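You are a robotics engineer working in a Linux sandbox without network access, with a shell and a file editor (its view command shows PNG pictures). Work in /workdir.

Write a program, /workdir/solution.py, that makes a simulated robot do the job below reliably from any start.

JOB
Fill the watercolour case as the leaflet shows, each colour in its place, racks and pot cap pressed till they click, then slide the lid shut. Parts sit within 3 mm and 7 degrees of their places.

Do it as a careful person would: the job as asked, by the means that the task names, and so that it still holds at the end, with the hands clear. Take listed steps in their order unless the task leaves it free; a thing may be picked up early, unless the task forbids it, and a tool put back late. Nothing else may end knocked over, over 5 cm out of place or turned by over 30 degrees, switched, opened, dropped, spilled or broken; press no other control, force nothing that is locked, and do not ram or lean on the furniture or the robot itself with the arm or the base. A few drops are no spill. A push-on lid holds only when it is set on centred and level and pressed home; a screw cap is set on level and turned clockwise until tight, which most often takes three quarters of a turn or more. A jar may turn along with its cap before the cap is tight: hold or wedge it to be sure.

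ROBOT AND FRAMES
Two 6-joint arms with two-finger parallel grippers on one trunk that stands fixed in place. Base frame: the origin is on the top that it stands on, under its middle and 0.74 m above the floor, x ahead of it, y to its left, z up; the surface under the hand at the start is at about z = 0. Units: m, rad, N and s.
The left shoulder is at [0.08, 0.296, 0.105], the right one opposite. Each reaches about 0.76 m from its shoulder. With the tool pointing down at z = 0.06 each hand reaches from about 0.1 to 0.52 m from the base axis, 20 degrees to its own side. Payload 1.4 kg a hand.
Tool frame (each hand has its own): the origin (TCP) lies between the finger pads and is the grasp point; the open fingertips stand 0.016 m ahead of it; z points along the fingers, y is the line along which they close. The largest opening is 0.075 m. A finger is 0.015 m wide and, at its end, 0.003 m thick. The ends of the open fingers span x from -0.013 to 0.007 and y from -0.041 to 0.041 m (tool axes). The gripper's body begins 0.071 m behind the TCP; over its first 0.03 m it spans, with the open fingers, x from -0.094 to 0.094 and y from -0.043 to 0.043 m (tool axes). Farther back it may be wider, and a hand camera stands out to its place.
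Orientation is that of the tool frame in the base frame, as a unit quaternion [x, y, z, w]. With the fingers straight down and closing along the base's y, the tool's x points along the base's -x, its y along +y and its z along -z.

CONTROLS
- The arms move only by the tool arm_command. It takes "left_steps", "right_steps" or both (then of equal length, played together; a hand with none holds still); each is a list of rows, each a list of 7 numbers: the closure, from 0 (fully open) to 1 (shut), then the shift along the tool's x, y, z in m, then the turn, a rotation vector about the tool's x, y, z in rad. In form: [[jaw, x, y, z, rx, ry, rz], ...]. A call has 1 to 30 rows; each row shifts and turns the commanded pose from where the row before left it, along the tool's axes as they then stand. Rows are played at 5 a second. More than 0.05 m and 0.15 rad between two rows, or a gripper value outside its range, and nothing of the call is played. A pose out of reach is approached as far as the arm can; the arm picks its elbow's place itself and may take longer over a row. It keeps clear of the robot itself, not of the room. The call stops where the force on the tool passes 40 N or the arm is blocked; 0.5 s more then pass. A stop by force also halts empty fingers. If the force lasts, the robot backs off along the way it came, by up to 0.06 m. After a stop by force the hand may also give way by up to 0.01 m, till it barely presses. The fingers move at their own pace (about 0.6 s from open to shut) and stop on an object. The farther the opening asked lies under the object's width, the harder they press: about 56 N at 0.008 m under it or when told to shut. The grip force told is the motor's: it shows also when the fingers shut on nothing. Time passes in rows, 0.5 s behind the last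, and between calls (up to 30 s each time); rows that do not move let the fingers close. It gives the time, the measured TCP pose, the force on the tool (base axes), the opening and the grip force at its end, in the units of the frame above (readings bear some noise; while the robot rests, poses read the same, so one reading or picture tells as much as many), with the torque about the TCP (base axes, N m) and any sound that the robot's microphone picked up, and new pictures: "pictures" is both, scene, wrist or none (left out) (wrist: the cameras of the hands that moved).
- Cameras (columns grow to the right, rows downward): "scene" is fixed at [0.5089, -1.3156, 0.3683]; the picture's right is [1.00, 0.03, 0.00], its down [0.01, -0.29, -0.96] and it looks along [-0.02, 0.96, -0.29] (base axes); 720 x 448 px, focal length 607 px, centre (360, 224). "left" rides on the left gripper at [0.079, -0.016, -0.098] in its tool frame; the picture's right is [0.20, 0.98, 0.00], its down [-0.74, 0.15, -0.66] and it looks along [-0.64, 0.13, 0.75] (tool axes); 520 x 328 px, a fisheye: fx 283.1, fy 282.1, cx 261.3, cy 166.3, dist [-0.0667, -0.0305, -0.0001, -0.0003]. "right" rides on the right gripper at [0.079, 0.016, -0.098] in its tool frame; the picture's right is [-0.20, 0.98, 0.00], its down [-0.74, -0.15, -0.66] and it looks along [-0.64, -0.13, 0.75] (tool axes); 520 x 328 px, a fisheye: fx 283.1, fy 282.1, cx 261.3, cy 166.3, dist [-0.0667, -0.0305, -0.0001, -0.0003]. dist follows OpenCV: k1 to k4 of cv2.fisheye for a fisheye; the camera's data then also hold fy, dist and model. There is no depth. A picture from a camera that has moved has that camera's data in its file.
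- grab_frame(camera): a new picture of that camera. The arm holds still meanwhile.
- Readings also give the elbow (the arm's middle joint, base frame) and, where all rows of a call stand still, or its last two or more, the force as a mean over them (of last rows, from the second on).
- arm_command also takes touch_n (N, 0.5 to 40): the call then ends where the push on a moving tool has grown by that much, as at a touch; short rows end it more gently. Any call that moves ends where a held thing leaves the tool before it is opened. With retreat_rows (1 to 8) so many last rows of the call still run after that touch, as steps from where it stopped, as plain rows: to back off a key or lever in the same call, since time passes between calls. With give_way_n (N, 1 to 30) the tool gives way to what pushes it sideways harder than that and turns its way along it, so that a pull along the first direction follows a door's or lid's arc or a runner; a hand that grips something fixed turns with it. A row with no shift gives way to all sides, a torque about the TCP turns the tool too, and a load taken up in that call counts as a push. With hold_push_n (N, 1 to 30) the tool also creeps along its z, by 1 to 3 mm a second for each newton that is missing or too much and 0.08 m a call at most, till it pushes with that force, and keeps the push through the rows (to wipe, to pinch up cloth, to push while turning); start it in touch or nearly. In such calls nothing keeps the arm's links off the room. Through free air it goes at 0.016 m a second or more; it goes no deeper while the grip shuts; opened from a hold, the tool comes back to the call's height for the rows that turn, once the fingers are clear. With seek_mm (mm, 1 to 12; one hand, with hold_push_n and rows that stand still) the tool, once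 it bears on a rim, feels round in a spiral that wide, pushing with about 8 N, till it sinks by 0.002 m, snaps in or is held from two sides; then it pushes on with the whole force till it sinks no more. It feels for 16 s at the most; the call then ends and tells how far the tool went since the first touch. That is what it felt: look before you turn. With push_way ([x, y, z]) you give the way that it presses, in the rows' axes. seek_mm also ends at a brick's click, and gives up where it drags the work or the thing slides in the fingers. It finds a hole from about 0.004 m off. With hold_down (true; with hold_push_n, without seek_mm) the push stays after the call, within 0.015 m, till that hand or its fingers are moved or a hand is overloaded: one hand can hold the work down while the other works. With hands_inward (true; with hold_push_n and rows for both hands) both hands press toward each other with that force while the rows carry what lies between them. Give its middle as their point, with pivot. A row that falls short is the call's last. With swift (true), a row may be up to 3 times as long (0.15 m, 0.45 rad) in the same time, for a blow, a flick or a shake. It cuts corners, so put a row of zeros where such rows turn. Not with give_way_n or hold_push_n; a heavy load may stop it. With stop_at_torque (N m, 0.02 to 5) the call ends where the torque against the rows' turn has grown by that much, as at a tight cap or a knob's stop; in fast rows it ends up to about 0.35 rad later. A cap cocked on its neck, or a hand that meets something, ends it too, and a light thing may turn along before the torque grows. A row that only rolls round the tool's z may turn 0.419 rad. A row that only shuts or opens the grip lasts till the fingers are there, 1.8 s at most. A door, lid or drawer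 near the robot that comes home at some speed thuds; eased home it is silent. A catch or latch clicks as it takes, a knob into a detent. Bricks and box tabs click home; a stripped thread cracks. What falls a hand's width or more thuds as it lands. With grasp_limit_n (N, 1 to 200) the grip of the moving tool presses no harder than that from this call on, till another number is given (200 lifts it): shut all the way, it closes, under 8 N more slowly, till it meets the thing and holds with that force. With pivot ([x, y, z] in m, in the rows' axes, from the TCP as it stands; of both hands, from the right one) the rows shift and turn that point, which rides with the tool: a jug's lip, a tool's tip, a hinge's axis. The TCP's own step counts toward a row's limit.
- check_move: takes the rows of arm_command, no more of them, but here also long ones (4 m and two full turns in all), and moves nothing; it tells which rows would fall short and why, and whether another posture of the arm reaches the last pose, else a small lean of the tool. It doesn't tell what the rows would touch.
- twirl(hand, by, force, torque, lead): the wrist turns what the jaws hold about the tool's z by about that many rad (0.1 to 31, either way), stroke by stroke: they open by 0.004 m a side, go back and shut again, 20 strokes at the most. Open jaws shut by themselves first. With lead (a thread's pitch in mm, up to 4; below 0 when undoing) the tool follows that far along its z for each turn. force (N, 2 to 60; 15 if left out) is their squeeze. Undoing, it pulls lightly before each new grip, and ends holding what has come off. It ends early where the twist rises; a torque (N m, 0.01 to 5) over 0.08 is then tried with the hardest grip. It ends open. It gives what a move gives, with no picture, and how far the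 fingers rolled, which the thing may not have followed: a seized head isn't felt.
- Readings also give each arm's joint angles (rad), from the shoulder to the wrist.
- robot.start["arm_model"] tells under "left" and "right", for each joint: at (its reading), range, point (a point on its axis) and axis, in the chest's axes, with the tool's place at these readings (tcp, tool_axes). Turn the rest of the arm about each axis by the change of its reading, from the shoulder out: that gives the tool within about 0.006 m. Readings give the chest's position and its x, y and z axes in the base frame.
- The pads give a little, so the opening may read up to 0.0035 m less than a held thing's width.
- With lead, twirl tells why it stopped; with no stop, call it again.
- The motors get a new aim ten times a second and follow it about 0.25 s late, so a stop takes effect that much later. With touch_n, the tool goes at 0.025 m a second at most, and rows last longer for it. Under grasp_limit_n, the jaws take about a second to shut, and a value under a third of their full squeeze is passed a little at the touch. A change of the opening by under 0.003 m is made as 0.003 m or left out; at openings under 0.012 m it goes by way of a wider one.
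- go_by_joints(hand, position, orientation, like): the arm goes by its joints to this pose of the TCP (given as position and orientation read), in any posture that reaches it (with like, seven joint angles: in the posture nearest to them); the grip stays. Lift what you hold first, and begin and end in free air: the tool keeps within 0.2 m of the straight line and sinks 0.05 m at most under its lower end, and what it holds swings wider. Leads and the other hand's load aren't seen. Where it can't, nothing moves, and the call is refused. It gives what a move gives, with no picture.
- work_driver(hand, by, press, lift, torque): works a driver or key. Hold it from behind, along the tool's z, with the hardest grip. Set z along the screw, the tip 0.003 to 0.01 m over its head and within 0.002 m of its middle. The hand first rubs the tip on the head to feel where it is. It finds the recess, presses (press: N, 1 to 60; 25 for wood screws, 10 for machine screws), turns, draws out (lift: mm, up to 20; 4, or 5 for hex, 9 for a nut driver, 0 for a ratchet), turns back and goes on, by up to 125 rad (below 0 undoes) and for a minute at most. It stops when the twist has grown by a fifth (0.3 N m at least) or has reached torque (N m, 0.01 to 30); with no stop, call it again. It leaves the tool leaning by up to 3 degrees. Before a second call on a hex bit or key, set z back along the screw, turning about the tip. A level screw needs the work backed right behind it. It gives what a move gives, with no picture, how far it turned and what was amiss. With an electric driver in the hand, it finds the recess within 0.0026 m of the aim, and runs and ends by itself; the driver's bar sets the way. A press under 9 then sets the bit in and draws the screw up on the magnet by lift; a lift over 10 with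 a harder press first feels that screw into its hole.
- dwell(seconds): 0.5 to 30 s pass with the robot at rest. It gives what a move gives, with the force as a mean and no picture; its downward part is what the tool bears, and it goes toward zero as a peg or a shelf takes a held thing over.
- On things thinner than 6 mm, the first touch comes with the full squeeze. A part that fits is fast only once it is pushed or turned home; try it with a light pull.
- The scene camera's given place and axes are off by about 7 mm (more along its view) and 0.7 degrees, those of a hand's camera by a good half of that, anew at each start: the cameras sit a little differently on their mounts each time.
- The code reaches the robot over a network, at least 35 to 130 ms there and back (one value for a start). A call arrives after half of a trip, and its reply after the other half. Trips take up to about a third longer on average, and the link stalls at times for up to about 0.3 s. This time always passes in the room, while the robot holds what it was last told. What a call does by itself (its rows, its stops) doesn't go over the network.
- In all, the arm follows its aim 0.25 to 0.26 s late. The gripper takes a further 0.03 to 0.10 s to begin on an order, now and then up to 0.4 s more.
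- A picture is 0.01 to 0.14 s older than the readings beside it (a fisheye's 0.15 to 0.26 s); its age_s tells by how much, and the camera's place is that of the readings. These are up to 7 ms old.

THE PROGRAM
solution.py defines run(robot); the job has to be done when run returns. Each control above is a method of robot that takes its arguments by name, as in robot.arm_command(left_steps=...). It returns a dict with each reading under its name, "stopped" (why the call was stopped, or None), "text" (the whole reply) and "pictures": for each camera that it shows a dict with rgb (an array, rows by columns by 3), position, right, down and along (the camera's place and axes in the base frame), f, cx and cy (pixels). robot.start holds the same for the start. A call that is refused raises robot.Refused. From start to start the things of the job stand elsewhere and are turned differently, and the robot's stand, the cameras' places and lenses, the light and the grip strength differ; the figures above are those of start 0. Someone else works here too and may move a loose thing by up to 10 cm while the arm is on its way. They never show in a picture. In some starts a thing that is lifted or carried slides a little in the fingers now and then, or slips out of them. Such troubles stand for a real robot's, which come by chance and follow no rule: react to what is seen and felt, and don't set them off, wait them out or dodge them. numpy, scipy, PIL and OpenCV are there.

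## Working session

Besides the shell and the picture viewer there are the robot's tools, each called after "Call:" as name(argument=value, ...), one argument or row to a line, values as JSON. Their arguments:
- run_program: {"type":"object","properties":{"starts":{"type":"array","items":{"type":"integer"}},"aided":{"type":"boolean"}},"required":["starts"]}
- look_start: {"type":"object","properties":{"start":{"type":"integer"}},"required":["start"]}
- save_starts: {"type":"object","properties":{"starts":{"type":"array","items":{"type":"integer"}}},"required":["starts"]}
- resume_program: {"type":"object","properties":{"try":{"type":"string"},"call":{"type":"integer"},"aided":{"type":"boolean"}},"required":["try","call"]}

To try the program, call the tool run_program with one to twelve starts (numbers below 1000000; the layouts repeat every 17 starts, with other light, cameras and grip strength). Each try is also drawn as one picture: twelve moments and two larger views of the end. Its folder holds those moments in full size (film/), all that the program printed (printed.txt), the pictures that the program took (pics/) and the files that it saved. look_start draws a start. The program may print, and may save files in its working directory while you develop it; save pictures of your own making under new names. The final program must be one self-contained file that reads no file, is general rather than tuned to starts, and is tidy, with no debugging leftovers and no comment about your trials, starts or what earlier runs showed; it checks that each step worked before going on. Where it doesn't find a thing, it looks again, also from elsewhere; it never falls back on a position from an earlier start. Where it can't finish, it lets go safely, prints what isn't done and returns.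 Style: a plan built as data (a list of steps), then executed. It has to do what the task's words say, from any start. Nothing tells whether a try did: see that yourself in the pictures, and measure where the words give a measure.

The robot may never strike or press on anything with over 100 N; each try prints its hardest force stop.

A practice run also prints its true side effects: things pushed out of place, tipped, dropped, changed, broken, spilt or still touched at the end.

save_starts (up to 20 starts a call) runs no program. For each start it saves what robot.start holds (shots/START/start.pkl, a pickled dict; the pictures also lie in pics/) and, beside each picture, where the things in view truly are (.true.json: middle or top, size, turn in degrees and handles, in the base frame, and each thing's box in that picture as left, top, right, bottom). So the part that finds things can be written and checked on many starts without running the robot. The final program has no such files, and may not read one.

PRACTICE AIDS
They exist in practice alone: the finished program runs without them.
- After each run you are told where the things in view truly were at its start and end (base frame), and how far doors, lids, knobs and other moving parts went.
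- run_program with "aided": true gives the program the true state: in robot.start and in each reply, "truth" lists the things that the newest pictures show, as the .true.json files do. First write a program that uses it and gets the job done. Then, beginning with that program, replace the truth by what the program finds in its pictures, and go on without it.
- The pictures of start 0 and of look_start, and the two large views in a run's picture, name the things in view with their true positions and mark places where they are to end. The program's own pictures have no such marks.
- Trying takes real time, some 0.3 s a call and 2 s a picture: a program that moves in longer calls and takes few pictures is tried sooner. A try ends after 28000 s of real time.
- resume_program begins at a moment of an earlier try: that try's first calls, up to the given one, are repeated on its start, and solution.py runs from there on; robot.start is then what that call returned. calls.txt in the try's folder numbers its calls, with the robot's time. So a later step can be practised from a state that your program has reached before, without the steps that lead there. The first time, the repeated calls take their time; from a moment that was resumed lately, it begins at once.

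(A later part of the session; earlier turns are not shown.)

```bash
cd /workdir && rm src/k_worker.py src/l_plan.py && cat > src/k_handler.py <<'E'


# ---------------------------------------------------------------- handling things on the bench

GRIP_FORCES = {"pan": 30, "rack": 40, "well": 20, "pot": 20, "cap": 20, "brush": 25, "lid": 56, "case": 56}
IN_HAND_DOUBT = np.diag([0.0015, 0.0007, 0.0015, 0.01, 0.05, 0.01]) ** 2
NO_FORCE = np.zeros(3)


def close_fit(view, kind, wire, T, doubt, reaches, **options):
    """A fit in one close picture, which tells a small part's distance only roughly."""
    ray = np.r_[unit(apply(T, kind.middle) - view.eye), 0, 0, 0]
    noise = np.outer(ray, ray) * (0.00003 / kind.half.max()) ** 2
    found = fit(view, wire, T, doubt + noise, reaches, paint_at(view, kind, T), **options)
    found.T = nudge(T, doubt @ np.linalg.solve(doubt + noise, between(T, found.T)))
    return found


class Handler:
    """Finds, takes, puts down and drags things, with one arm at a time while the other is parked."""

    def __init__(self, robot):
        self.robot, self.arms = robot, [Arm(robot, "left"), Arm(robot, "right")]
        self.room, self.busy = None, self.arms[0]
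        self.hands = []     # the arms that are near enough to the bench to be of use
        self.homes = []     # where the boards stood

    def use(self, arm):
        if self.busy is not arm:
            self.room.travel(self.busy, self.room.parked(self.busy))
            self.busy = arm

    def go(self, arm, tool):
        """Travel to a pose of the tool and take a picture there."""
        self.use(arm)
        self.room.travel(arm, inverse(arm.root, tool), still=2)
        return self.room.look(arm)

    def draw_back(self, arm):
        arm.glide(hover(arm.tool, 0.015), hover(arm.tool), still=2)
        return self.room.look(arm)

    def survey(self):
        """Find the bench with the scene camera, then all that is on it with the hands' cameras."""
        view = View(self.robot.grab_frame(camera="scene")["pictures"]["scene"])
        view.balance(grey_gain(view.rgb, ~view.blocked))
        view.blocked |= view.cover_balls(np.vstack([arm.balls() for arm in self.arms] + [MAST_BALLS]))
        for arm in self.arms:
            arm.sync()
        bench = find_bench(view)
        if bench is None:
            for arm in self.arms:
                arm.follow([lifted(arm, arm.q, 0.06)])
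            raise Trouble("the leaflet and the boards were not found")
        room = self.room = Room(self.arms, bench)
        points = bench_points(room)

        def away(arm):
            return norm(arm.root[:2] - apply(bench, (-0.25, 0, 0))[:2])

        main, second = sorted(self.arms, key=away)
        self.busy, hands = second, [main, second][:1 + (away(second) < 0.6)]
        self.use(main)
        views = scan(room, main, points, 5, (0, FULL_GAP, 0.03))
        if second in hands:
            self.use(second)
            own, others = (norm(points[:, :2] - arm.root[:2]) for arm in (second, main))
            views += scan(room, second, points[own < np.clip(others + 0.15, 0.35, away(second) + 0.05)], 14, (0, FULL_GAP, 0.03))
        calibrate(room, views)
        find_parts(room, views, points)
        self.hands, self.homes = hands, [board.T for board in room.boards]

    def search(self, middle=None):
        """Look anew at all that lies round a point, or on the whole bench."""
        room, views = self.room, []

        def within(points, radius):
            return norm(points[..., :2] - (points if middle is None else middle)[..., :2]) < radius

        points = bench_points(room)
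        points = points[within(points, 0.24)]
        reaches = np.array([norm(points[:, :2] - arm.root[:2]) - 0.12 * (arm is self.busy) for arm in self.hands])
        for arm in sorted(self.hands, key=lambda arm: arm is not self.busy):
            own = points[reaches.argmin(0) == self.hands.index(arm)]
            if len(own) > 8:
                self.use(arm)
                views += scan(room, arm, own, 4)
        if within(room.case.middle, 0.17):
            room.put_case(relocate(room, room.case, views))
        for board in room.boards:
            if board.drags and within(board.middle, 0.17):
                board.T = relocate(room, board, views)
        held = [arm.held for arm in self.arms]
        room.parts = [part for part in room.parts if part.seat is not None or part in held or not within(part.middle, 0.17)]
        known = len(room.parts)
        find_parts(room, views, points)
        note("search", len(views), "views; found", [(p.colour or p.kind.name, round(p.score, 2)) for p in room.parts[known:]], len(room.parts))

    def recover(self):
        """After a trouble: get the hand clear, look anew at what lies round it and put down what it holds."""
        room, arm = self.room, self.busy
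        if not self.hands:
            return
        if not arm.synced:
            arm.sync()
        part, middle = arm.held, arm.tool[:3, 3]
        room.mishaps.append(arm.tool)
        if part is not None and part.seat is None and arm.gap < max(arm.grasp.width - 0.005, 0.0003):
            room.parts.remove(part)
            arm.held = None
        if arm.held is None or part.seat is not None:
            arm.held = None
            arm.grip(min(max(arm.opening, arm.gap + 0.008), FULL_GAP))
        arm.follow([lifted(arm, arm.q, height) for height in np.linspace(0, np.clip(0.09 - middle[2], 0, 0.06), 5)], 0.012)
        self.search(middle)
        for arm in self.hands:
            if arm.held is not None:
                move = first_move(room, [arm], arm.held, None)
                if move is None:
                    raise Trouble(f"there is no place to put the {arm.held.kind.name}")
                self.put(arm.held, move)

    def spot(self, part, view, reach=0.01, height=0.0015):
        """Fit a thing that should lie at rest in a picture; height is the doubt in that."""
        kind, room = part.kind, self.room
        if part is room.case:
            return self.spot_case(view)
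        view = view.without([apply(other.T, other.kind.corners) for other in room.parts
                             if other is not part and other.seat is not None and other.kind is PAN_KIND])
        size = kind.half.max()
        T = sweep(view, kind.wire, part.T, reach, 0 if kind.round and part.T[2, 2] > 0.9 else reach / 3 / size / DEG, size)
        guesses = [T]
        for grow in (0.003, -0.003) * (reach > 0.005 and part.seat is None):
            rest = room.settled(kind, levelled(T), grow)
            if all(norm(between(guess, rest)[3:]) > 0.08 for guess in guesses):
                guesses.append(rest)
        fits = [close_fit(view, kind, kind.wire, guess, np.diag([0.003, 0.003, height, lean, lean, 0.05]) ** 2, (6, 4, 2.5))
                for guess in guesses for lean in [0.004 + 0.1 * norm(between(guess, levelled(guess))[3:])]]
        found = max(fits, key=lambda found: found.score + 0.03 * (found is fits[0]))
        note("spot", kind.name, part.colour, ["%.2f" % f.score for f in fits], between(part.T, found.T), "tilt %.0f" % (tilt_of(found.T) / DEG))
        if found.score < 0.4:
            raise Trouble(f"the {kind.name} is not where it was")
        part.T = found.T
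        if kind is PAN_KIND and reach > 0.005 and part.T[2, 2] > 0.7 and (tone := top_tone(view, kind, part.T)) is not None:
            colour = min(PAINTS, key=lambda name: unlike(tone, PAINTS[name]) - 6 * (name == part.colour))
            note("  colour", colour, "%.1f" % unlike(tone, PAINTS[colour]), tone)
            known, part.colour = part.colour, colour
            if known not in (None, colour):
                raise Trouble(f"the pan is {colour}, not {known}")
        return part.T

    def spot_held(self, arm, view):
        kind, T, turn = arm.held.kind, view.tool @ arm.hold, both_parts(view.tool)
        found = close_fit(view, kind, kind.upper_wire, T, turn @ IN_HAND_DOUBT @ turn.T, (12, 8, 5, 3, 2),
                          blocked=view.off_lens if kind is PAN_KIND else None,
                          hidden=lambda points, eye: behind(*(apply(inv(self.room.case.T), p) for p in (points, eye)), CASE_WALLS[:4]))
        note("held %.2f n %d" % (found.score, found.count), between(arm.hold, inv(view.tool) @ found.T), "gap %.1f" % (arm.gap / MM))
        arm.hold, arm.held.T = inv(view.tool) @ found.T, found.T

    def spot_case(self, view):
        """The case's pose as a picture has it."""
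        room = self.room
        racks = [part for part in room.parts if part.kind is RACK_KIND and part.seat is not None]
        view = view.without([apply(part.T, part.kind.corners) for part in room.parts
                             if part not in racks and (part.kind is not LID_KIND or part.seat is not None)])

        def wire(eye, up):
            tops = np.vstack([RACK_TOP[:0]] + [RACK_TOP + np.r_[rack.seat[:3, 3], 0, 0, 0, 0] for rack in racks])
            return np.vstack([case_wire(eye), tops[~behind(tops[:, :3], eye, CASE_WALLS)]])

        found = max((fit(view, wire, T, (0.003, 0.003, 0.003, 0.01, 0.01, 0.02), (6, 4, 2.5))
                     for T in (room.case.T, sweep(view, wire, room.case.T, 0.01, 3, 0.1))), key=lambda found: found.score)
        note("case %.2f n %d" % (found.score, found.count), between(room.case.T, found.T))
        if found.score < 0.45:
            raise Trouble("the case is not where it was")
        room.put_case(found.T)
        return found.T

    def feel(self, arm, part, grasp):
        """Touch the ground on both sides of a small part, which tells its height better than pictures; False if it can't."""
        room, tips = self.room, np.vstack([TIP + (0, side * (grasp.opening / 2 + 0.001), 0) for side in (1, -1)])
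        if part.kind in (LID_KIND, CASE_KIND):
            return False

        def heights(tool):
            return np.array([(apply(tool, tips)[:, 2] - room.support(apply(tool, tips), grow)).min() for grow in (0.003, -0.003)])

        wanted, rest = part.T @ grasp.T, room.settled(part.kind, levelled(part.T))
        error = part.middle[2] - apply(rest, part.kind.middle)[2]
        if abs(error) > 0.007 or heights(wanted)[1] - error > 0.016:
            return False
        arm.glide(hover(wanted, 0.012), wanted, shift(z=error - heights(wanted)[1] - 0.006) @ wanted, still=2)
        felt = min(heights(arm.tool), key=lambda height: abs(height - error))
        note("feel: seen %.1f felt" % (error / MM), heights(arm.tool) / MM, arm.force)
        if abs(felt - error) < 0.005:
            ray = unit(part.middle - apply(hover(wanted), arm.mount[:3, 3]))
            part.T = pose((felt - error) * ray / ray[2]) @ part.T
        return True

    def seize(self, part, move):
        """Shut the fingers on a thing where it lies; gives its pose in the tool frame."""
        arm, grasp, kind = move.arm, move.grasp, part.kind
        equal = inv(part.T) @ move.start
        part.T, arm.opening = move.start, grasp.opening
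        if part.seat is not None:
            part.seat = part.seat @ equal
        self.spot(part, self.go(arm, hover(part.T @ grasp.T)))
        felt = self.feel(arm, part, grasp)
        if not felt:
            arm.glide(hover(part.T @ grasp.T, 0.015), part.T @ grasp.T, still=2)
        if kind is not CASE_KIND:
            self.spot(part, self.room.look(arm), 0.004, 0.0004 if felt else 0.0015)
        wanted, allowed = part.T @ grasp.T, np.array([0.002, 0.003, 0.001]) * (3 if kind in (LID_KIND, CASE_KIND) else 1)
        for attempt in range(7):
            miss = apply(inv(wanted) @ arm.tool, PAD) - PAD
            note("miss", between(np.eye(4), inv(wanted) @ arm.tool))
            if np.all(np.abs(miss) < allowed * (1 + attempt / 5)):
                break
            arm.glide(*[hover(wanted, 0.01)] * (attempt > 0), wanted, pace=0.008)
        else:
            raise Trouble(f"the hand did not get to the {kind.name}")
        arm.grip(0, grasp_limit_n=GRIP_FORCES[kind.name])
        miss = apply(inv(wanted) @ arm.tool, PAD) - PAD
        note("gap %.1f" % (arm.gap / MM), arm.reply[arm.name + "_grip_force"], miss / MM)
        if not max(grasp.width - 0.005, 0.0003) < arm.gap < grasp.width + 0.003:
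            raise Trouble(f"the {kind.name} was not gripped")
        return pose(-miss * (1, 0, 1)) @ inv(grasp.shut)

    def take(self, part, move):
        arm = move.arm
        arm.hold, arm.held, arm.grasp = self.seize(part, move), part, move.grasp
        arm.glide(hover(arm.tool), pace=0.02)

    def let_go(self, arm, opening):
        arm.push(NO_FORCE, still=1)
        arm.held.T, arm.held = arm.tool @ arm.hold, None
        arm.grip(opening)

    def put(self, part, move):
        arm = move.arm
        self.spot_held(arm, self.go(arm, hover(move.end @ inv(arm.hold))))
        wanted = move.end @ inv(arm.hold)
        arm.glide(hover(wanted, 0.012), shift(z=0.002) @ wanted, still=0)
        arm.glide(shift(z=-0.003) @ wanted, pace=0.003, forces=(NO_FORCE, -1.5 * UP))
        note("put", between(wanted, arm.tool))
        self.let_go(arm, move.grasp.opening)
        part.T = level(part.T @ inv(move.end) @ level(move.end)) @ inv(level(move.end)) @ move.end
        self.spot(part, self.draw_back(arm))

    def slide(self, part, path, force=NO_FORCE):
        """Take hold of the case or its lid and slide it as far along a path as an arm can."""
        move, path = farthest_move(self.room, self.hands, part, path)
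        note("== slide", part.kind.name, move.arm.name, len(path))
        arm, hold = move.arm, self.seize(part, move)
        ahead = path @ inv(path[0]) @ arm.tool @ hold if part.kind is LID_KIND else path
        arm.glide(*ahead @ inv(hold), forces=(force,))
        note("slid", between(ahead[-1], arm.tool @ hold), arm.force)
        arm.push(NO_FORCE, still=1)
        arm.grip(move.grasp.opening)
        return arm.tool @ hold

    def drag(self, drag):
        """Press the shut fingers on a thing and draw it along."""
        arm, part, room = drag.arm, drag.part, self.room
        tip, before = fingertip(drag.tool), part.T
        spot = apply(inv(before) @ drag.tool, tip)
        note("== drag", part.colour or part.kind.name, "gain %.1f" % drag.gain, spot / MM, drag.way / MM, "tilt %.0f" % (tilt_of(drag.tool @ DOWN) / DEG))
        arm.opening, part.drags = 0, part.drags + 1
        view = self.go(arm, hover(drag.tool))
        if part.kind is not BOARD_KIND:
            self.spot(part, view, height=0.004)
        touch = pose(apply(part.T, spot) - apply(before, spot)) @ drag.tool
        press = -(3 + 1.8 * part.kind.weight) * UP
        pull = press + 0.5 * (part.kind.weight - press[2]) * unit(drag.way)
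        arm.glide(hover(touch, 0.012), shift(z=0.002) @ touch, pace=0.008, still=0)
        arm.glide(shift(z=-0.002) @ touch, pace=0.002, forces=(NO_FORCE, press), point=tip)
        start = apply(arm.tool, tip)
        note("touch", between(touch, arm.tool), arm.force)
        arm.glide(pose(drag.way - 0.002 * UP) @ touch, pace=0.008, forces=(pull,), point=tip)
        way = (apply(arm.tool, tip) - start) * (1, 1, 0)
        note("drawn", way / MM, between(pose(drag.way) @ touch, arm.tool), arm.force)
        arm.push(NO_FORCE, still=1)
        part.T = dragged(part, start, way)
        view = self.draw_back(arm)
        if part.kind is BOARD_KIND:
            return self.search(part.middle)
        part.T = room.settled(part.kind, levelled(part.T))
        self.spot(part, view, 0.018, 0.004)

    def bring_nearer(self, part):
        """Drag a part, or the board under the lid, to where it is easier to take; False if that can't be done."""
        room, board = self.room, self.room.boards[1]

        def cost_of(poses):
            return remoteness(room, self.hands, part.kind, poses)

        if part.drags > 4 or part.kind in (WELL_KIND, POT_KIND, BRUSH_KIND):
            return False
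        drag = best_drag(room, self.hands, part, cost_of)
        if part.kind is LID_KIND and board.drags < 3 and (drag is None or drag.gain < 1):
            drag = best_drag(room, self.hands, board, lambda poses: cost_of(poses @ inv(board.T) @ part.T)) or drag
        if drag is not None:
            self.drag(drag)
        return drag is not None
E
cat > src/l_worker.py <<'E'


# ---------------------------------------------------------------- the steps of the job

NUDGE_HEIGHT = 0.030
AWKWARD = 2.5       # a part that costs more to take is dragged nearer first


@dataclass
class Step:
    name: str
    action: object          # the Worker's method that does the step
    kind: Kind = None
    way: object = None      # the Worker's method that leads the part in
    seat: tuple = None      # in the case, in mm
    rim: float = 0.0        # how far over the seat the edge lies that the part has to pass, in mm
    colour: str = None
    click: tuple = None     # where on the part to press it home, in mm

    @property
    def T(self):
        return pose(MM * np.array(self.seat))


def entries(step):
    """The ways to lead a rack or pan into its seat with one corner first, each as poses in the case, and their worth.

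    The tilted part comes down beside its place till it touches, sweeps level till its low corner
    meets the seat's corner, and sinks. The last pose is the one that the corner then has.
    """
    half, dip = step.kind.half, min(step.rim + 0.3, 3.8)
    ways, worths = [], []
    for x, y, offset in zip(*combinations((1, -1), (1, -1), (-4.5, -2))):
        corner, side = half * (x, y, 0), unit(np.array([x, y, 0]))
        drop = 0.54 * MM * dip * np.cross(UP, corner / half ** 2)
        stations = ((offset, 22, 1), (offset, 4, 1), (offset, -dip - 2, 1), (2, -dip - 2, 1), (5, -dip - 3.5, 1),
                    (4, -dip - 5, 1), (1, -dip - 4.5, 0), (0, -dip, 1))
        ways.append([step.T @ pose(corner + MM * (a * side + (step.rim + z) * UP)) @ rot(lean * drop) @ pose(-corner)
                     for a, z, lean in stations])
        worths.append(-0.0008 * offset)
    return np.array(ways), np.array(worths)


class Worker(Handler):
    def __init__(self, robot):
        super().__init__(robot)
        self.done = {}      # by the name of each step that is done, the part that it seated

    def look_over(self, step):
        self.survey()

    def part_for(self, step):
        """The loose part that a step needs; a pan whose paint doesn't show will do till that is seen."""
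        for last_look in (False, True):
            parts = [part for part in self.room.parts if part.kind is step.kind and part.seat is None and part.colour in (step.colour, None)]
            if parts:
                return min(parts, key=lambda part: (part.colour != step.colour, norm(part.middle - self.room.case.middle)))
            if last_look:
                raise Trouble(f"the {step.name} was not found")
            self.search()

    def install(self, step):
        """Bring a part to its seat, by way of drags and regrasps where it is awkward to take."""
        room = self.room
        for _ in range(12):
            part, fitters = self.part_for(step), self.hands
            if step.kind is LID_KIND:
                fitters = [self.make_room(part)]
            move = first_move(room, self.hands, part, room.case.T @ step.T if part.colour == step.colour else None, fitters)
            if (move is None or move.cost > AWKWARD) and self.bring_nearer(part):
                continue
            if move is None:
                raise Trouble(f"the {step.name} is out of reach")
            note("==", step.name, move.arm.name, move.last, "cost %.1f r %.2f" % (move.cost, norm(part.middle - move.arm.root * (1, 1, 0))),
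                 "tilt %.0f>%.0f" % (tilt_of(move.start @ move.grasp.T @ DOWN) / DEG, tilt_of(move.end @ move.grasp.shut @ DOWN) / DEG),
                 "w %.0f c %.1f" % (move.grasp.width / MM, move.grasp.cost))
            self.take(part, move)
            if move.last:
                return self.insert(part, move, step)
            self.put(part, move)
        raise Trouble(f"the {step.name} could not be brought near")

    def insert(self, part, move, step):
        arm, room = move.arm, self.room
        equal = inv(room.case.T @ step.T) @ move.end
        step.way(self, arm, step, equal, self.go(arm, hover(move.end @ inv(arm.hold))))
        view = self.draw_back(arm)
        if part.kind is LID_KIND:
            return part
        case = self.spot_case(view)
        part.T = case @ step.T @ equal
        found = close_fit(view, part.kind, part.kind.upper_wire, part.T, np.diag([0.002, 0.002, 0.001, 0.05, 0.05, 0.05]) ** 2, (6, 4, 2.5))
        note("SEATED", step.name, "%.2f" % found.score, between(np.eye(4), inv(case @ step.T) @ found.T @ inv(equal)), truth(part.kind.name, np.array(step.seat) + part.kind.middle / MM))
        if step.click:
            self.press(arm, apply(case @ step.T, MM * np.array(step.click)))
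            note("PRESSED", truth(part.kind.name, np.array(step.seat) + part.kind.middle / MM))
        part.seat = step.T @ equal
        return part

    def tilt_in(self, arm, step, equal, view):
        """Lead a rack or pan into its seat with one corner first."""
        room, part = self.room, arm.held
        for _ in range(4):
            self.spot_held(arm, view)
            case = self.spot_case(view)
            ways, worths = entries(step)
            ways = case @ ways @ equal @ inv(arm.hold)
            load = np.c_[apply(arm.hold, part.kind.rim), np.zeros(len(part.kind.rim))]
            boxes = [box for box in room.boxes([part]) if (box[0][2, 3] + MM * box[2][2]) > MM * (step.seat[2] + step.rim + 1.5)]
            q = inverse(arm.root, ways)
            gaps = [room.clearance(arm, q[:, [0, 1, 2, -1]], arm.gap, None, boxes).min(1) + 0.002,
                    room.low_gap(placed(ways[:, :3], load), boxes).min(1) - 0.0015]
            gaps = np.where(arm.slack(q).min(1) > 0, np.min(gaps, 0), -1)
            best = (np.minimum(gaps, 0.004) + 0.1 * gaps + worths).argmax()
            note("ways", best, "%.1f" % (gaps[best] / MM))
            way = ways[best, :-1]
            arm.glide(*way[:2], still=0)
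            arm.glide(way[2], pace=0.006)
            arm.glide(*shift(z=between(way[2], arm.tool)[2] + 0.0003) @ way[3:5], pace=0.005)
            arm.glide(*way[5:], pace=0.008, still=2)
            view = room.look(arm)
            self.spot_held(arm, view)
            off = between(np.eye(4), inv(self.spot_case(view) @ step.T) @ view.tool @ arm.hold @ inv(equal))
            note("OFF", off, arm.force)
            if norm(off[:2]) < 0.0025 and off[2] < MM * max(step.rim - 2, 2):
                return self.let_go(arm, arm.grasp.width + 0.011)
            view = self.draw_back(arm)
        raise Trouble(f"the {step.name} would not go in")

    def nudge_in(self, arm, step, equal, view):
        """Set a round part down a little beside its seat, where it tips in, and sweep it home with one finger."""
        room, opening = self.room, arm.grasp.width + 0.008
        self.spot_held(arm, view)
        case = self.spot_case(view)
        tool = case @ step.T @ equal @ arm.grasp.shut
        bottom = tool @ arm.hold
        lowest = np.r_[bottom[:2, 3], apply(bottom, step.kind.rim)[:, 2].min()]
        down = pose(apply(case @ step.T, MM * step.rim * UP) - lowest) @ tool
        level_with = shift(z=apply(case, NUDGE_HEIGHT * UP)[2] - apply(down, TIP)[:, 2].min()) @ down
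        sweeps = np.array([[pose(a * sign * tool[:3, 1]) @ T for a, T in ((-0.003, down), (-0.003, level_with), (0.0085, level_with))]
                           for sign in (1, -1)])
        boxes = room.boxes([arm.held] + [part for part in room.parts if part.kind is POT_KIND and step.kind is CAP_KIND])
        gaps = room.clearance(arm, inverse(arm.root, sweeps), opening, None, boxes).min(1)
        note("sweeps", gaps / MM)
        down, start, end = sweeps[gaps.argmax()]
        arm.glide(hover(down, 0.025), shift(z=0.008) @ down, shift(z=-0.003) @ down, pace=0.008, still=2)
        note("down", between(down, arm.tool), truth(step.kind.name, np.array(step.seat) + step.kind.middle / MM))
        self.let_go(arm, opening)
        note("open", truth(step.kind.name, np.array(step.seat) + step.kind.middle / MM))
        arm.glide(start, end, shift(z=0.003) @ level_with, pace=0.005)

    def lay_in(self, arm, step, equal, view):
        """Lower the brush past the end wall, line it up over its forks and let it drop in."""
        forks = MM * np.array([[-69, 0, 0], [68, 0, 0]])
        self.spot_held(arm, view)
        seat = self.spot_case(view) @ step.T

        def tools(*stations):
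            return [seat @ shift(MM * x, 0, MM * z) @ equal @ inv(arm.hold) for x, z in stations]

        arm.glide(*tools((6, 33), (6, 15)), still=2)
        for attempt in range(8):
            seat = self.spot_case(self.room.look(arm)) @ step.T
            arm.glide(*tools((3, 12), (0, 6), (-2, 1)), pace=0.006, still=2)
            off = apply(inv(seat) @ arm.tool @ arm.hold @ inv(equal), forks) - forks
            note("lay", off.ravel() / MM, truth("brush", step.seat), arm.force)
            if np.abs(off[:, 1]).max() < 0.0015 + 0.0002 * attempt:
                break
            arm.glide(shift(z=0.01) @ arm.tool, still=2)
        else:
            raise Trouble("the brush would not line up with its forks")
        arm.glide(*tools((-9, 1)), pace=0.006)
        self.let_go(arm, arm.grasp.width + 0.008)

    def press(self, arm, point):
        """Press on a point with the shut fingers till it clicks."""
        arm.grip(0)
        touch = pose(point - apply(arm.tool, fingertip(arm.tool))) @ arm.tool
        arm.glide(hover(touch, 0.012), shift(z=-0.001) @ touch)
        for force in (6, 12, 17, 22, 28):
            arm.push(-force * UP, pace=0.01, still=2)
            note("press", force, between(touch, arm.tool), arm.force, arm.reply.get("heard"))
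            if clicked := "snap" in (arm.reply.get("heard") or ""):
                break
        arm.glide(hover(touch), still=2)
        if not clicked:
            raise Trouble("there was no click")

    def make_room(self, lid):
        """Drag the case to where the lid can be slid in, leaving room to drag a far lid; gives the arm to slide it with."""
        room, board, reserved = self.room, self.room.boards[1], []
        nearest = min((arm.root - lid.middle for arm in self.hands), key=norm)
        if norm(nearest) > 0.64:
            reserved = [(pose((norm(nearest) - 0.58) * unit(nearest * (1, 1, 0))) @ board.T, *board.kind.boxes[0])]
        for _ in range(6):
            path = case_path(room, self.hands, reserved)
            if path is None:
                return min(self.hands, key=lambda arm: entry_costs(room, arm, room.case.T[None])[0])
            room.put_case(self.slide(room.case, path))
            self.spot_case(self.draw_back(self.busy))
        raise Trouble("the case would not go where there is room for the lid")

    def thread_in(self, arm, step, equal, view):
        """Feel one corner of the lid into its groove, swing the other in after it, and slide the lid half way."""
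        self.spot_held(arm, view)
        case, hold = self.spot_case(view), arm.hold @ inv(equal)

        def lead(*stations, forces=(NO_FORCE,), **options):
            """Lead the lid through stations with forces in the case's axes; gives where its corner is, as lid_at counts."""
            arm.glide(*(case @ lid_at(*station) @ inv(hold) for station in stations), point=apply(hold, LID_CORNER),
                      forces=forces @ case[:3, :3].T, **options)
            corner = apply(inv(case) @ arm.tool @ hold, LID_CORNER) / MM - GROOVE[0] * UP
            note("lead", np.array(stations[-1][:3]), corner, truth("lid"), arm.force)
            return corner

        on_walls = lead((116, LID[1], 20, 0, 0, -2), (116, LID[1], 2, 0, 0, -2), forces=(NO_FORCE, -UP), pace=0.008, still=2)
        case = case @ shift(z=MM * (on_walls[2] + GROOVE[0] - CASE_HEIGHT))
        lead((116, LID[1], 18))
        for _ in range(4):
            lead((140, 56, 18, 8, 1))
            beside, bias = np.array([117, 60, 4.5, 8, 0.5]), np.zeros(5)
            for _ in range(4):
                miss = beside[:3] - lead(beside + bias + (4, -6, 6, 0, 0), beside + bias, pace=0.006)
                if np.abs(miss).max() < 1.2:
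                    break
                bias[:3] += miss
            lead(bias + (117, 65, 4.5, 8, 0.5), forces=(NO_FORCE, (0, 1.5, 0)), pace=0.003)
            lead(bias + (117, 66, -2, 8, 0.5), forces=((0, 1.5, 0), (0, 1.5, -1.2)), pace=0.001)
            lead(bias + (117, 69, 0, 3, 0.5), forces=((0, 1.5, -1),), pace=0.002)
            lead(bias + (114, 69, 0, 0, 0.3), forces=((0, 1, -0.5),), pace=0.001)
            x, y, z = lead(bias + (104, 69, 0, -1, 0.3), forces=((0, 1, -0.5),), pace=0.001)
            if x < 112 and abs(z) < 3:
                break
            lead((140, y - 2, z + 1), pace=0.005)
        else:
            raise Trouble("the lid would not enter its grooves")
        arm.held.seat = lid_at(x) @ equal
        stations = [(ahead, y - 1, z + 0.5) for ahead in range(80, -41, -20)]
        able = arm.slack(inverse(arm.root, np.array([hover(case @ lid_at(*station) @ inv(hold)) for station in stations]))) > 0.03
        x, _, _ = lead(*stations[:max(1, np.cumprod(able).sum())], pace=0.01)
        arm.held.seat = lid_at(x) @ equal
        self.let_go(arm, arm.grasp.opening)

    def shut(self, step):
        """Slide the lid along its grooves till a picture shows it home."""
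        room = self.room
        lid = next(part for part in room.parts if part.kind is LID_KIND)
        room.put_case(room.case.T)
        for _ in range(5):
            view = room.look(self.busy)
            case = self.spot_case(view)
            lid.T = case @ lid.seat
            seen = inv(case) @ self.spot(lid, view)
            short = seen[0, 3] - LID_SHUT[0, 3]
            note("LID", between(LID_SHUT, seen), truth("lid"))
            lid.seat = shift(short) @ LID_SHUT @ rot_z(np.round(yaw_of(seen) / np.pi) * np.pi)
            if short < 0.0015:
                return lid
            path = shift(-np.linspace(0, short + 0.008, 3 + int(short / 0.012))) @ lid.seat
            end = inv(room.case.T) @ self.slide(lid, room.case.T @ path, -1.5 * case[:3, 0])
            lid.seat[0, 3] = max(end[0, 3], LID_SHUT[0, 3])
            room.put_case(room.case.T)
            self.busy.glide(hover(self.busy.tool, 0.015), hover(self.busy.tool), still=2)
        raise Trouble("the lid would not shut")

    def tidy(self, step):
        """Drag a board that has been moved back to where it stood."""
        for board, home in zip(self.room.boards, self.homes):
            def astray(poses):
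                return 60 * norm(poses[..., :3, 3] - home[:3, 3]) + 6 * np.abs(wrap(yaw_of(poses) - yaw_of(home)))

            while astray(board.T) > 2:
                drag = best_drag(self.room, self.hands, board, astray)
                if drag is None or board.drags > 9:
                    raise Trouble("a board could not be put back")
                self.drag(drag)

    def rest(self, step):
        for arm in sorted(self.hands, key=lambda arm: arm is not self.busy):
            self.room.travel(arm, self.room.parked(arm))
E
cat > src/m_plan.py <<'E'


# ---------------------------------------------------------------- the job, in the leaflet's order

PLAN = [
    Step("look over the bench", Worker.look_over),
    *(Step(f"{row} rack", Worker.install, RACK_KIND, Worker.tilt_in, (*seat, 11), 2, click=(CELL_PITCH / 2, 0, RACK[2]))
      for row, seat in zip(("warm", "cool"), RACK_SEATS)),
    *(Step(f"{colour} pan", Worker.install, PAN_KIND, Worker.tilt_in,
           (RACK_SEATS[k // 5][0] + CELL_PITCH * (k % 5 - 2), RACK_SEATS[k // 5][1], 14), 7, colour)
      for k, colour in enumerate(PAINTS)),
    *(Step(f"{which} well", Worker.install, WELL_KIND, Worker.nudge_in, (*seat, 12.4), 6)
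      for which, seat in zip(("inner", "outer"), WELL_SEATS)),
    Step("pot", Worker.install, POT_KIND, Worker.nudge_in, (*POT_SEAT, 12.4), 6),
    Step("pot cap", Worker.install, CAP_KIND, Worker.nudge_in, (*POT_SEAT, 29.4), 7, click=(0, 0, CAP[1])),
    Step("brush", Worker.install, BRUSH_KIND, Worker.lay_in, (-41.3, 0, 31), 4),
    Step("lid", Worker.install, LID_KIND, Worker.thread_in, (CASE_LENGTH + LID[0], 0, CASE_HEIGHT)),
    Step("shut the lid", Worker.shut),
    Step("put the boards back", Worker.tidy),
    Step("take the hands away", Worker.rest),
]
TRIES = 7


def work(worker):
    """Do the first step that isn't done, over and over, till none is left or one has failed too often."""
    failures, troubled = Counter(), False
    while (steps := [step for step in PLAN if step.name not in worker.done]) and failures[steps[0].name] < TRIES:
        step = steps[0]
        try:
            if troubled:
                worker.recover()
            note("STEP", step.name, None if troubled else checkpoint(worker, "s%d" % PLAN.index(step)))
            worker.done[step.name], troubled = step.action(worker, step), False
        except (Trouble, worker.robot.Refused) as trouble:
            print(f"{step.name}: {trouble}")
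            note("TROUBLE", step.name, trouble, checkpoint(worker, "t%d" % sum(failures.values())))
            failures[step.name] += 1
            troubled = True
    return steps


def run(robot):
    worker = Worker(robot)
    left = work(worker)
    print("Not done: " + ", ".join(step.name for step in left) if left else "The case is filled and shut.")
E
python - <<'E'
from ed import *
sub('i_find','''    plan_at = cache(''','''    hulls = [apply(room.case.T, CASE_KIND.corners), apply(room.leaflet, MM * leaflet_corners())]
    views = [view.without(hulls) for view in views]
    plan_at = cache(''')
sub('d_arm','''view.gap, view.bodies = self, self.motor, self.way, self.gap, bodies
        self.locate(view)
''','''view.gap, view.bodies = self, self.motor, self.way, self.gap, bodies
        self.locate(view)
''')
sub('dev.py','''    dump((SPY.count, w), f'ck_{name}.pkl'); note('CHECKPOINT', name)''','''    dump((SPY.count, w), f'ck_{name}.pkl'); flush(); return name + ' %ds' % (_time.time() - T0)
T0 = _time.time()
def flush():
    open('notes.txt', 'w').write('\\n'.join(LINES) + '\\n')''')
sub('dev.py','rgb=v.rgb,',"rgb=cv2.imencode('.jpg', v.rgb, [1, 97, cv2.IMWRITE_JPEG_SAMPLING_FACTOR, cv2.IMWRITE_JPEG_SAMPLING_FACTOR_444])[1],")
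sub('dev.py','def run(robot):','_final_run = run\ndef run(robot):')
sub('vw.py',"rgb=e['rgb']","rgb=e['rgb'] if e['rgb'].ndim==3 else cv2.imdecode(e['rgb'],1)")
sub('t18.py',"    views=[v.without([apply(room.case.T,MM*box_corners(*upright(CASE_LENGTH,CASE_WIDTH,CASE_HEIGHT))),apply(room.leaflet,MM*leaflet_corners())]) for v in views]\n","")
E
./build.sh; (python t18.py 0 1 2 3 4 5 6 7 8 > o1 2>&1 & python t18.py 9 10 11 12 13 14 15 16 > o2 2>&1; wait); cat o1 o2
```

```text
0 18 12s brush ['(-46.8 2.3 18.2 y-90.2 t0.9)']  [rack None m0.64 d6 t12/0] [pan green m0.76 d21 t0/0] [pan red m0.64 d7 t1/19] [pan teal m0.56 d8 t0/0]
1 18 13s brush ['(-46.5 0.4 18.2 y-90.2 t0.1)']  [well None m0.64 d14 t3/14] [pan None m0.63 d137 t137/0]
2 18 12s brush ['(-47.0 1.4 18.3 y-89.9 t0.4)'] 
3 18 10s brush ['(-46.4 1.5 18.2 y-89.8 t0.1)'] 
4 18 13s brush ['(-48.3 2.0 18.2 y-89.8 t0.7)']  [pan orange m0.53 d10 t21/21]
5 18 12s brush ['(-48.9 0.9 18.1 y-90.3 t0.2)'] 
6 18 10s brush ['(-48.3 0.8 18.2 y-90.1 t0.1)'] 
7 18 8s brush ['(-47.7 1.7 18.3 y-90.4 t0.1)']  [pan pink m0.72 d3 t19/15]
8 18 9s brush ['(-46.7 1.4 18.3 y-90.1 t0.4)'] 
9 18 9s brush ['(-48.8 1.2 18.6 y-90.3 t0.5)'] 
10 18 13s brush ['(-45.6 2.7 18.4 y-90.1 t0.5)']  [pan brown m0.55 d4 t0/0]
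11 18 10s brush ['(-47.4 1.4 18.5 y-90.1 t0.0)'] 
12 18 15s brush ['(-48.2 1.1 18.3 y-90.1 t0.5)']  [pan orange m0.54 d9 t0/23]
13 18 10s brush ['(-48.8 2.2 19.8 y-91.1 t21.5)'] 
14 18 9s brush ['(-49.6 1.1 18.0 y-90.5 t0.1)']  [pan blue m0.59 d10 t0/21]
15 18 11s brush ['(-48.4 1.4 18.2 y-89.8 t0.6)'] 
16 18 10s brush ['(-46.8 1.5 18.3 y-89.8 t0.9)'] 
```

```bash
cd /workdir && cat > t52.py <<'E'
from t19 import *
import lib
class Sim(Worker):
    def __init__(s,room,arms): s.room,s.hands,s.arms,s.done,s.busy,s.txt=room,arms,room.arms,{},arms[0],''; s.homes=[b.T for b in room.boards]
    def take(s,part,m): s.txt+=' %s%d>%d(%.1f)'%(m.arm.name[0],tilt_of(m.start@m.grasp.T@DOWN)/DEG,tilt_of(m.end@m.grasp.shut@DOWN)/DEG,m.cost)
    def put(s,part,m): part.T=m.end
    def insert(s,part,m,step): part.T=m.end; part.seat=inv(s.room.case.T)@m.end
    def search(s,*a): pass
    def drag(s,d):
        p=d.part;p.drags+=1;T=dragged(p,apply(d.tool,fingertip(d.tool)),d.way)
        s.txt+=' D%s(%d,t%d,g%.1f)'%(p.kind.name[0],norm(d.way)/MM,tilt_of(d.tool@DOWN)/DEG,d.gain)
        if p.kind is BOARD_KIND:
            for q in s.room.parts:
                if q.seat is None and q.kind is LID_KIND: q.T=T@inv(p.T)@q.T
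            p.T=T
        else: p.T=s.room.settled(p.kind,levelled(T))
    def slide(s,part,path,force=0):
        m,done=farthest_move(s.room,s.hands,part,path);s.txt+=' S%s(%d/%d)'%(part.kind.name[0],len(done),len(path));return done[-1]
    def spot_case(s,v): pass
    def draw_back(s,a): pass
for s in map(int,sys.argv[1:]):
    room,arms=getroom(s);w=Sim(room,arms);out='';t0=time.time()
    un=[c for c in ROW if not any(p.colour==c for p in room.parts)]
    for p in room.parts:
        if p.kind is PAN_KIND: p.colour=p.colour or un.pop()
    for step in PLAN[1:-3]+PLAN[-2:-1]:
        w.txt='';t=time.time()
        try: step.action(w,step)
        except Trouble as e:
            w.txt+=' X '+str(e)
            if step.kind is not None and step.kind is not LID_KIND: p=w.part_for(step);p.seat=step.T;p.T=room.case.T@p.seat
        if len(w.txt)>28 or 'D' in w.txt or 'X' in w.txt: out+='\n   %s %.0fs:%s'%(step.name,time.time()-t,w.txt)
        if step.kind is LID_KIND:
            B=inv(room.bench)@room.case.T;out+=' case '+fmt(B)+' e%.1f'%min(entry_costs(room,a,room.case.T[None])[0] for a in arms)
    print(s,'%.0fs'%(time.time()-t0),out,flush=True)
E
(python t52.py 0 1 2 3 4 5 6 7 8 > o1 2>&1 & python t52.py 9 10 11 12 13 14 15 16 > o2 2>&1; wait); cat o1 o2
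```

```text
0 23s 
   lid 8s: Sc(51/51) Dl(96,t30,g1.6) r35>30(0.6) r0>0(0.0) case (-460.0 -240.0 0.0 y82.5 t0.0) e0.0
1 28s 
   brown pan 3s: r47>0(1.2) r52>37(1.9) r0>0(0.0)
   lid 8s: Sc(39/48) Sc(9/9) Dl(96,t40,g1.6) r44>45(1.0) r0>0(0.0) case (-160.0 60.0 0.0 y180.0 t0.0) e10.6
2 51s 
   brown pan 12s: l0>0(0.0) r52>37(1.8) r0>0(0.0)
   lid 8s: Sc(24/24) Sc(2/2) Sc(2/2) Sc(2/2) Sc(2/2) Sc(2/2) X the case would not go where there is room for the lid case (-140.0 20.0 0.0 y120.0 t0.0) e1.4
3 34s 
   teal pan 2s: Dp(60,t0,g2.1) r0>0(0.0)
   lid 8s: Sc(46/46) Sc(2/2) Sc(2/2) Sc(2/2) Sc(2/2) Sc(2/2) X the case would not go where there is room for the lid case (-160.0 60.0 0.0 y180.0 t0.0) e10.9
4 38s 
   lid 10s: Sc(23/28) Sc(6/6) Sc(2/2) Sc(2/2) Sc(2/2) Sc(2/2) X the case would not go where there is room for the lid case (-140.0 20.0 0.0 y172.5 t0.0) e8.4
5 27s 
   purple pan 3s: Dp(60,t0,g2.2) r0>0(1.2)
   lid 8s: Sc(41/46) Sc(6/6) Sc(2/2) Sc(2/2) Sc(2/2) Sc(2/2) X the case would not go where there is room for the lid case (-140.0 20.0 0.0 y172.5 t0.0) e8.0
6 35s 
   pot cap 1s: Dc(96,t50,g2.4) r45>45(1.4) r0>0(0.5)
   lid 7s: Sc(12/12) Sc(2/2) Sc(2/2) Sc(2/2) Sc(2/2) Sc(2/2) X the case would not go where there is room for the lid case (-160.0 40.0 0.0 y172.5 t0.0) e8.8
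7 71s 
   lid 8s: Sc(28/28) r14>14(0.1) l7>7(0.1) case (-160.0 20.0 0.0 y112.5 t0.0) e0.2
8 48s  case (-320.0 -40.0 0.0 y-97.5 t0.0) e0.7
9 44s  case (-220.0 -20.0 0.0 y-112.5 t0.0) e0.2
10 27s 
   brown pan 0s: Dp(84,t24,g2.3) r0>0(0.0)
   pot cap 1s: Dc(96,t50,g2.5) r37>37(1.1) r0>0(0.5)
   lid 9s: Sc(28/28) Sc(18/18) Dl(96,t40,g2.3) Db(96,t14,g2.1) r40>37(0.9) r0>0(0.0) case (-480.0 -240.0 0.0 y90.0 t0.0) e1.1
   put the boards back 1s: Db(96,t14,g5.7)
11 72s  case (-280.0 -20.0 0.0 y-105.0 t0.0) e0.2
12 31s 
   red pan 0s: Dp(84,t14,g1.5) r7>7(0.1)
   lid 8s: Sc(29/29) Dl(96,t40,g1.6) r37>37(0.7) r0>0(0.0) case (-480.0 -220.0 0.0 y90.0 t0.0) e1.1
13 55s 
   blue pan 5s: X the blue pan is out of reach
   black pan 9s: l0>0(0.2) l44>45(1.4) l0>0(0.0)
   lid 7s: Sc(19/19) Sc(2/2) Sc(2/2) Sc(2/2) Sc(2/2) Sc(2/2) X the case would not go where there is room for the lid case (-200.0 0.0 0.0 y-127.5 t0.0) e0.1
14 22s 
   lid 2s: X there is no room for the lid case (-245.8 71.4 0.0 y-18.0 t0.0) einf
15 31s 
   red pan 2s: Dp(84,t0,g2.8) r0>0(0.0)
   lid 9s: Sc(41/41) Db(96,t40,g2.5) Db(96,t14,g1.8) r32>37(0.6) r0>0(0.0) case (-160.0 60.0 0.0 y180.0 t0.0) e10.5
   put the boards back 2s: Db(96,t14,g5.3) Db(96,t43,g5.1)
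16 27s 
   lid 10s: Sc(35/44) Sc(10/10) Dl(96,t40,g1.7) r35>30(0.6) r7>7(0.0) case (-460.0 -260.0 0.0 y90.0 t0.0) e0.1
```

```bash
cd /workdir && python - <<'E'
from ed import *
cut('j_slides','def entry_costs','def slide(','''def entry_costs(arm, poses):
    """How awkward it is to slide the lid in with the case at each pose; best is straight away from the arm's base."""
    out = (apply(poses, lid_at(CASE_LENGTH)[:3, 3]) - arm.root)[..., :2]
    askew = np.abs(wrap(heading(-out) - yaw_of(poses)))
    return np.interp(askew / DEG, (10, 35, 60, 90, 180), (0, 1.5, 4, 6, 7)) + ((norm(out) - 0.27) / 0.12) ** 2


def lid_fits(room, arm, case):
    """Whether an arm can take the lid half way into the case at a pose with one grasp, and home with another."""
    grasps = [grasp for grasp in GRASPS["lid"] if not grasp.cost]
    lids = case @ np.array([lid_at(x) for x in (CASE_LENGTH + 15, 0, -INNER_LENGTH - 10)])
    if room.plan_gap(lids[:1], CASE_KIND.rim, [])[0] < 0.012:
        return False
    tools = (lids[:, None] @ LID_KIND.symmetry)[:, :, None] @ np.array([grasp.T for grasp in grasps])
    costs = tool_costs(room, arm, tools, 0.03, [])
    return np.min(costs[0] + costs[1] + [grasp.fitting for grasp in grasps]) < 3.5 and costs[2].min() < 2


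''')
cut('j_slides','def case_path',None,'''def case_path(room, arms, reserved):
    """An arm that can slide the lid in, and a free way for the case to where it can, beside the reserved boxes."""
    rim = loop(rectangle(CASE_LENGTH, CASE_WIDTH, 0), ANY, 12)[:, :3]
    boxes = [(thing.T, *thing.kind.boxes[0]) for thing in room.boards + room.parts if thing.seat is None]
    start = inv(room.bench) @ room.case.T
    x, y, yaws = start[0, 3] + around(0.39, 0.015), start[1, 3] + around(0.6, 0.015), yaw_of(start) + np.arange(48) * 7.5 * DEG
    places = room.bench @ flat(*combinations(x, y, yaws))
    grid = np.arange(len(places)).reshape(len(x), len(y), len(yaws))
    first, gaps = grid[len(x) // 2, len(y) // 2, 0], room.plan_gap(places, rim, boxes)
    free = gaps > min(gaps[first] - 0.002, 0.005)
    links = [(grid[:-1], grid[1:]), (grid[:, :-1], grid[:, 1:]), (grid, np.roll(grid, 1, 2))]
    a, b = np.hstack([np.reshape(link, (2, -1)) for link in links])
    a, b = a[free[a] & free[b]], b[free[a] & free[b]]
    lengths = 0.045 * (1 + ramp(np.minimum(gaps[a], gaps[b]), 0.02, 0))
    efforts, before = dijkstra(csr_matrix((lengths, (a, b)), (grid.size,) * 2), False, first, True)
    goals = np.flatnonzero(np.isfinite(efforts) & ((gaps > 0.012) | (efforts == 0)))
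    costs = (np.array([entry_costs(arm, places[goals]) for arm in arms]) + efforts[goals] + 1.5 * (goals != first)
             + 8 * ramp(room.plan_gap(places[goals], rim, reserved), 0.005, -0.03))
    choices = zip(*np.unravel_index(np.argsort(costs, None), costs.shape))
    arm, goal = next(((arms[hand], goals[k]) for hand, k in choices if lid_fits(room, arms[hand], places[goals[k]])), (None, None))
    if arm is None:
        raise Trouble("there is no room for the lid")
    note("case goal", arm.name, "%.1f" % entry_costs(arm, places[goal]), between(room.bench, places[goal]))
    nodes, corners = [goal], [goal]
    while nodes[-1] != first:
        nodes.append(before[nodes[-1]])
    for k, node in enumerate(nodes[2:], 2):
        if room.plan_gap(slide(places[corners[-1]], places[node]), rim, boxes).min() < min(gaps[nodes].min(), 0.012) - 0.001:
            corners.append(nodes[k - 1])
    return arm, slide(*places[[first] + corners[::-1]]) if goal != first else None
''')
sub('a_geometry','from scipy.spatial','from scipy.sparse import csr_matrix\nfrom scipy.sparse.csgraph import dijkstra\nfrom scipy.spatial')
sub('l_worker','''            path = case_path(room, self.hands, reserved)
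            if path is None:
                return min(self.hands, key=lambda arm: entry_costs(room, arm, room.case.T[None])[0])
''','''            arm, path = case_path(room, self.hands, reserved)
            if path is None:
                return arm
''')
sub('t52.py','entry_costs(room,a,room.case.T[None])[0]','entry_costs(a,room.case.T)')
sub('t52.py','''    for step in PLAN[1:-3]+PLAN[-2:-1]:
''','''    for step in PLAN[1:-3]+PLAN[-2:-1]:
        if os.environ.get('LID') and step.kind not in (None,LID_KIND): p=w.part_for(step);p.seat=step.T;p.T=room.case.T@p.seat;continue
''')
E
sed -i 's/    links = \[(grid/    pairs = [(grid/; s/for link in links\])/for pair in pairs])/; s/np.reshape(link, (2/np.reshape(pair, (2/' src/j_slides.py
./build.sh; export LID=1; (python t52.py 0 1 2 3 4 5 6 7 8 > o1 2>&1 & python t52.py 9 10 11 12 13 14 15 16 > o2 2>&1; wait); cat o1 o2 | tr -d '\n' | sed 's/\([0-9]\+ [0-9]\+s \)/\n\1/g'
```

```text
0 16s    lid 16s: Sc(50/50) Dl(96,t30,g1.6) r35>30(0.6) r0>0(0.0) case (-432.5 -219.7 0.0 y83.6 t0.0) e0.
01 21s    lid 21s: Sc(40/46) Sc(8/8) Dl(96,t40,g1.6) Sc(64/64) r44>45(1.0) r0>0(0.0) case (-474.2 -250.0 0.0 y86.1 t0.0) e0.
02 14s    lid 14s: Sc(22/22) r29>30(0.5) l0>0(0.0) case (-174.2 12.4 0.0 y115.9 t0.0) e1.
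33 22s    lid 21s: Sc(45/45) Db(96,t40,g2.6) Db(96,t14,g1.5) r31>37(0.5) r0>0(0.0) case (-148.0 48.2 0.0 y176.9 t0.0) e4.9   put the boards back 2s: Db(96,t14,g6.3) Db(96,t35,g5.3)
4 18s    lid 18s: Sc(55/64) Sc(11/11) Dl(96,t40,g1.8) r35>30(0.6) r0>0(0.0) case (-472.7 -234.9 0.0 y86.8 t0.0) e0.
05 19s    lid 19s: Sc(37/55) Sc(19/19) Dl(96,t30,g1.7) r35>30(0.6) r0>0(0.0) case (-476.4 -251.1 0.0 y89.8 t0.0) e0.
06 10s    lid 10s: Sc(9/9) r52>52(2.0) Sc(58/58) r7>7(0.2) case (-455.9 -226.6 0.0 y86.5 t0.0) e0.
07 10s    lid 10s: Sc(29/29) r14>14(0.1) l7>7(0.1) case (-171.1 20.6 0.0 y110.3 t0.0) e0.
28 5s  case (-195.1 -27.0 0.0 y-107.6 t0.0) e0.
59 7s  case (-252.7 -18.4 0.0 y-107.7 t0.0) e0.
210 18s    lid 18s: Sc(45/57) Sc(12/14) Sc(1/3) Sc(1/3) Sc(1/3) Sc(1/3) X the case would not go where there is room for the lid case (-464.5 -349.7 0.0 y84.9 t0.0) e0.
811 7s  case (-273.5 -9.7 0.0 y-106.1 t0.0) e0.
112 19s    lid 19s: Sc(36/36) Dl(96,t40,g1.6) Sc(61/61) r37>37(0.7) r0>0(0.0) case (-444.7 -224.5 0.0 y93.1 t0.0) e0.
013 7s  case (-207.6 -6.8 0.0 y-125.2 t0.0) e0.
014 11s    lid 11s: Sc(19/19) r31>37(0.5) r0>0(0.0) case (-245.8 56.4 0.0 y-100.5 t0.0) e6.
515 21s    lid 19s: Sc(24/24) Db(96,t40,g2.5) Db(96,t14,g1.8) r32>37(0.6) r7>7(0.0) case (-422.5 61.0 0.0 y-0.9 t0.0) e7.2   put the boards back 2s: Db(96,t14,g5.3) Db(96,t43,g5.1)
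16 18s    lid 18s: Sc(41/43) Sc(4/4) Dl(96,t40,g1.7) r35>30(0.6) r7>7(0.0) case (-459.6 -247.3 0.0 y86.1 t0.0) e0.0
```

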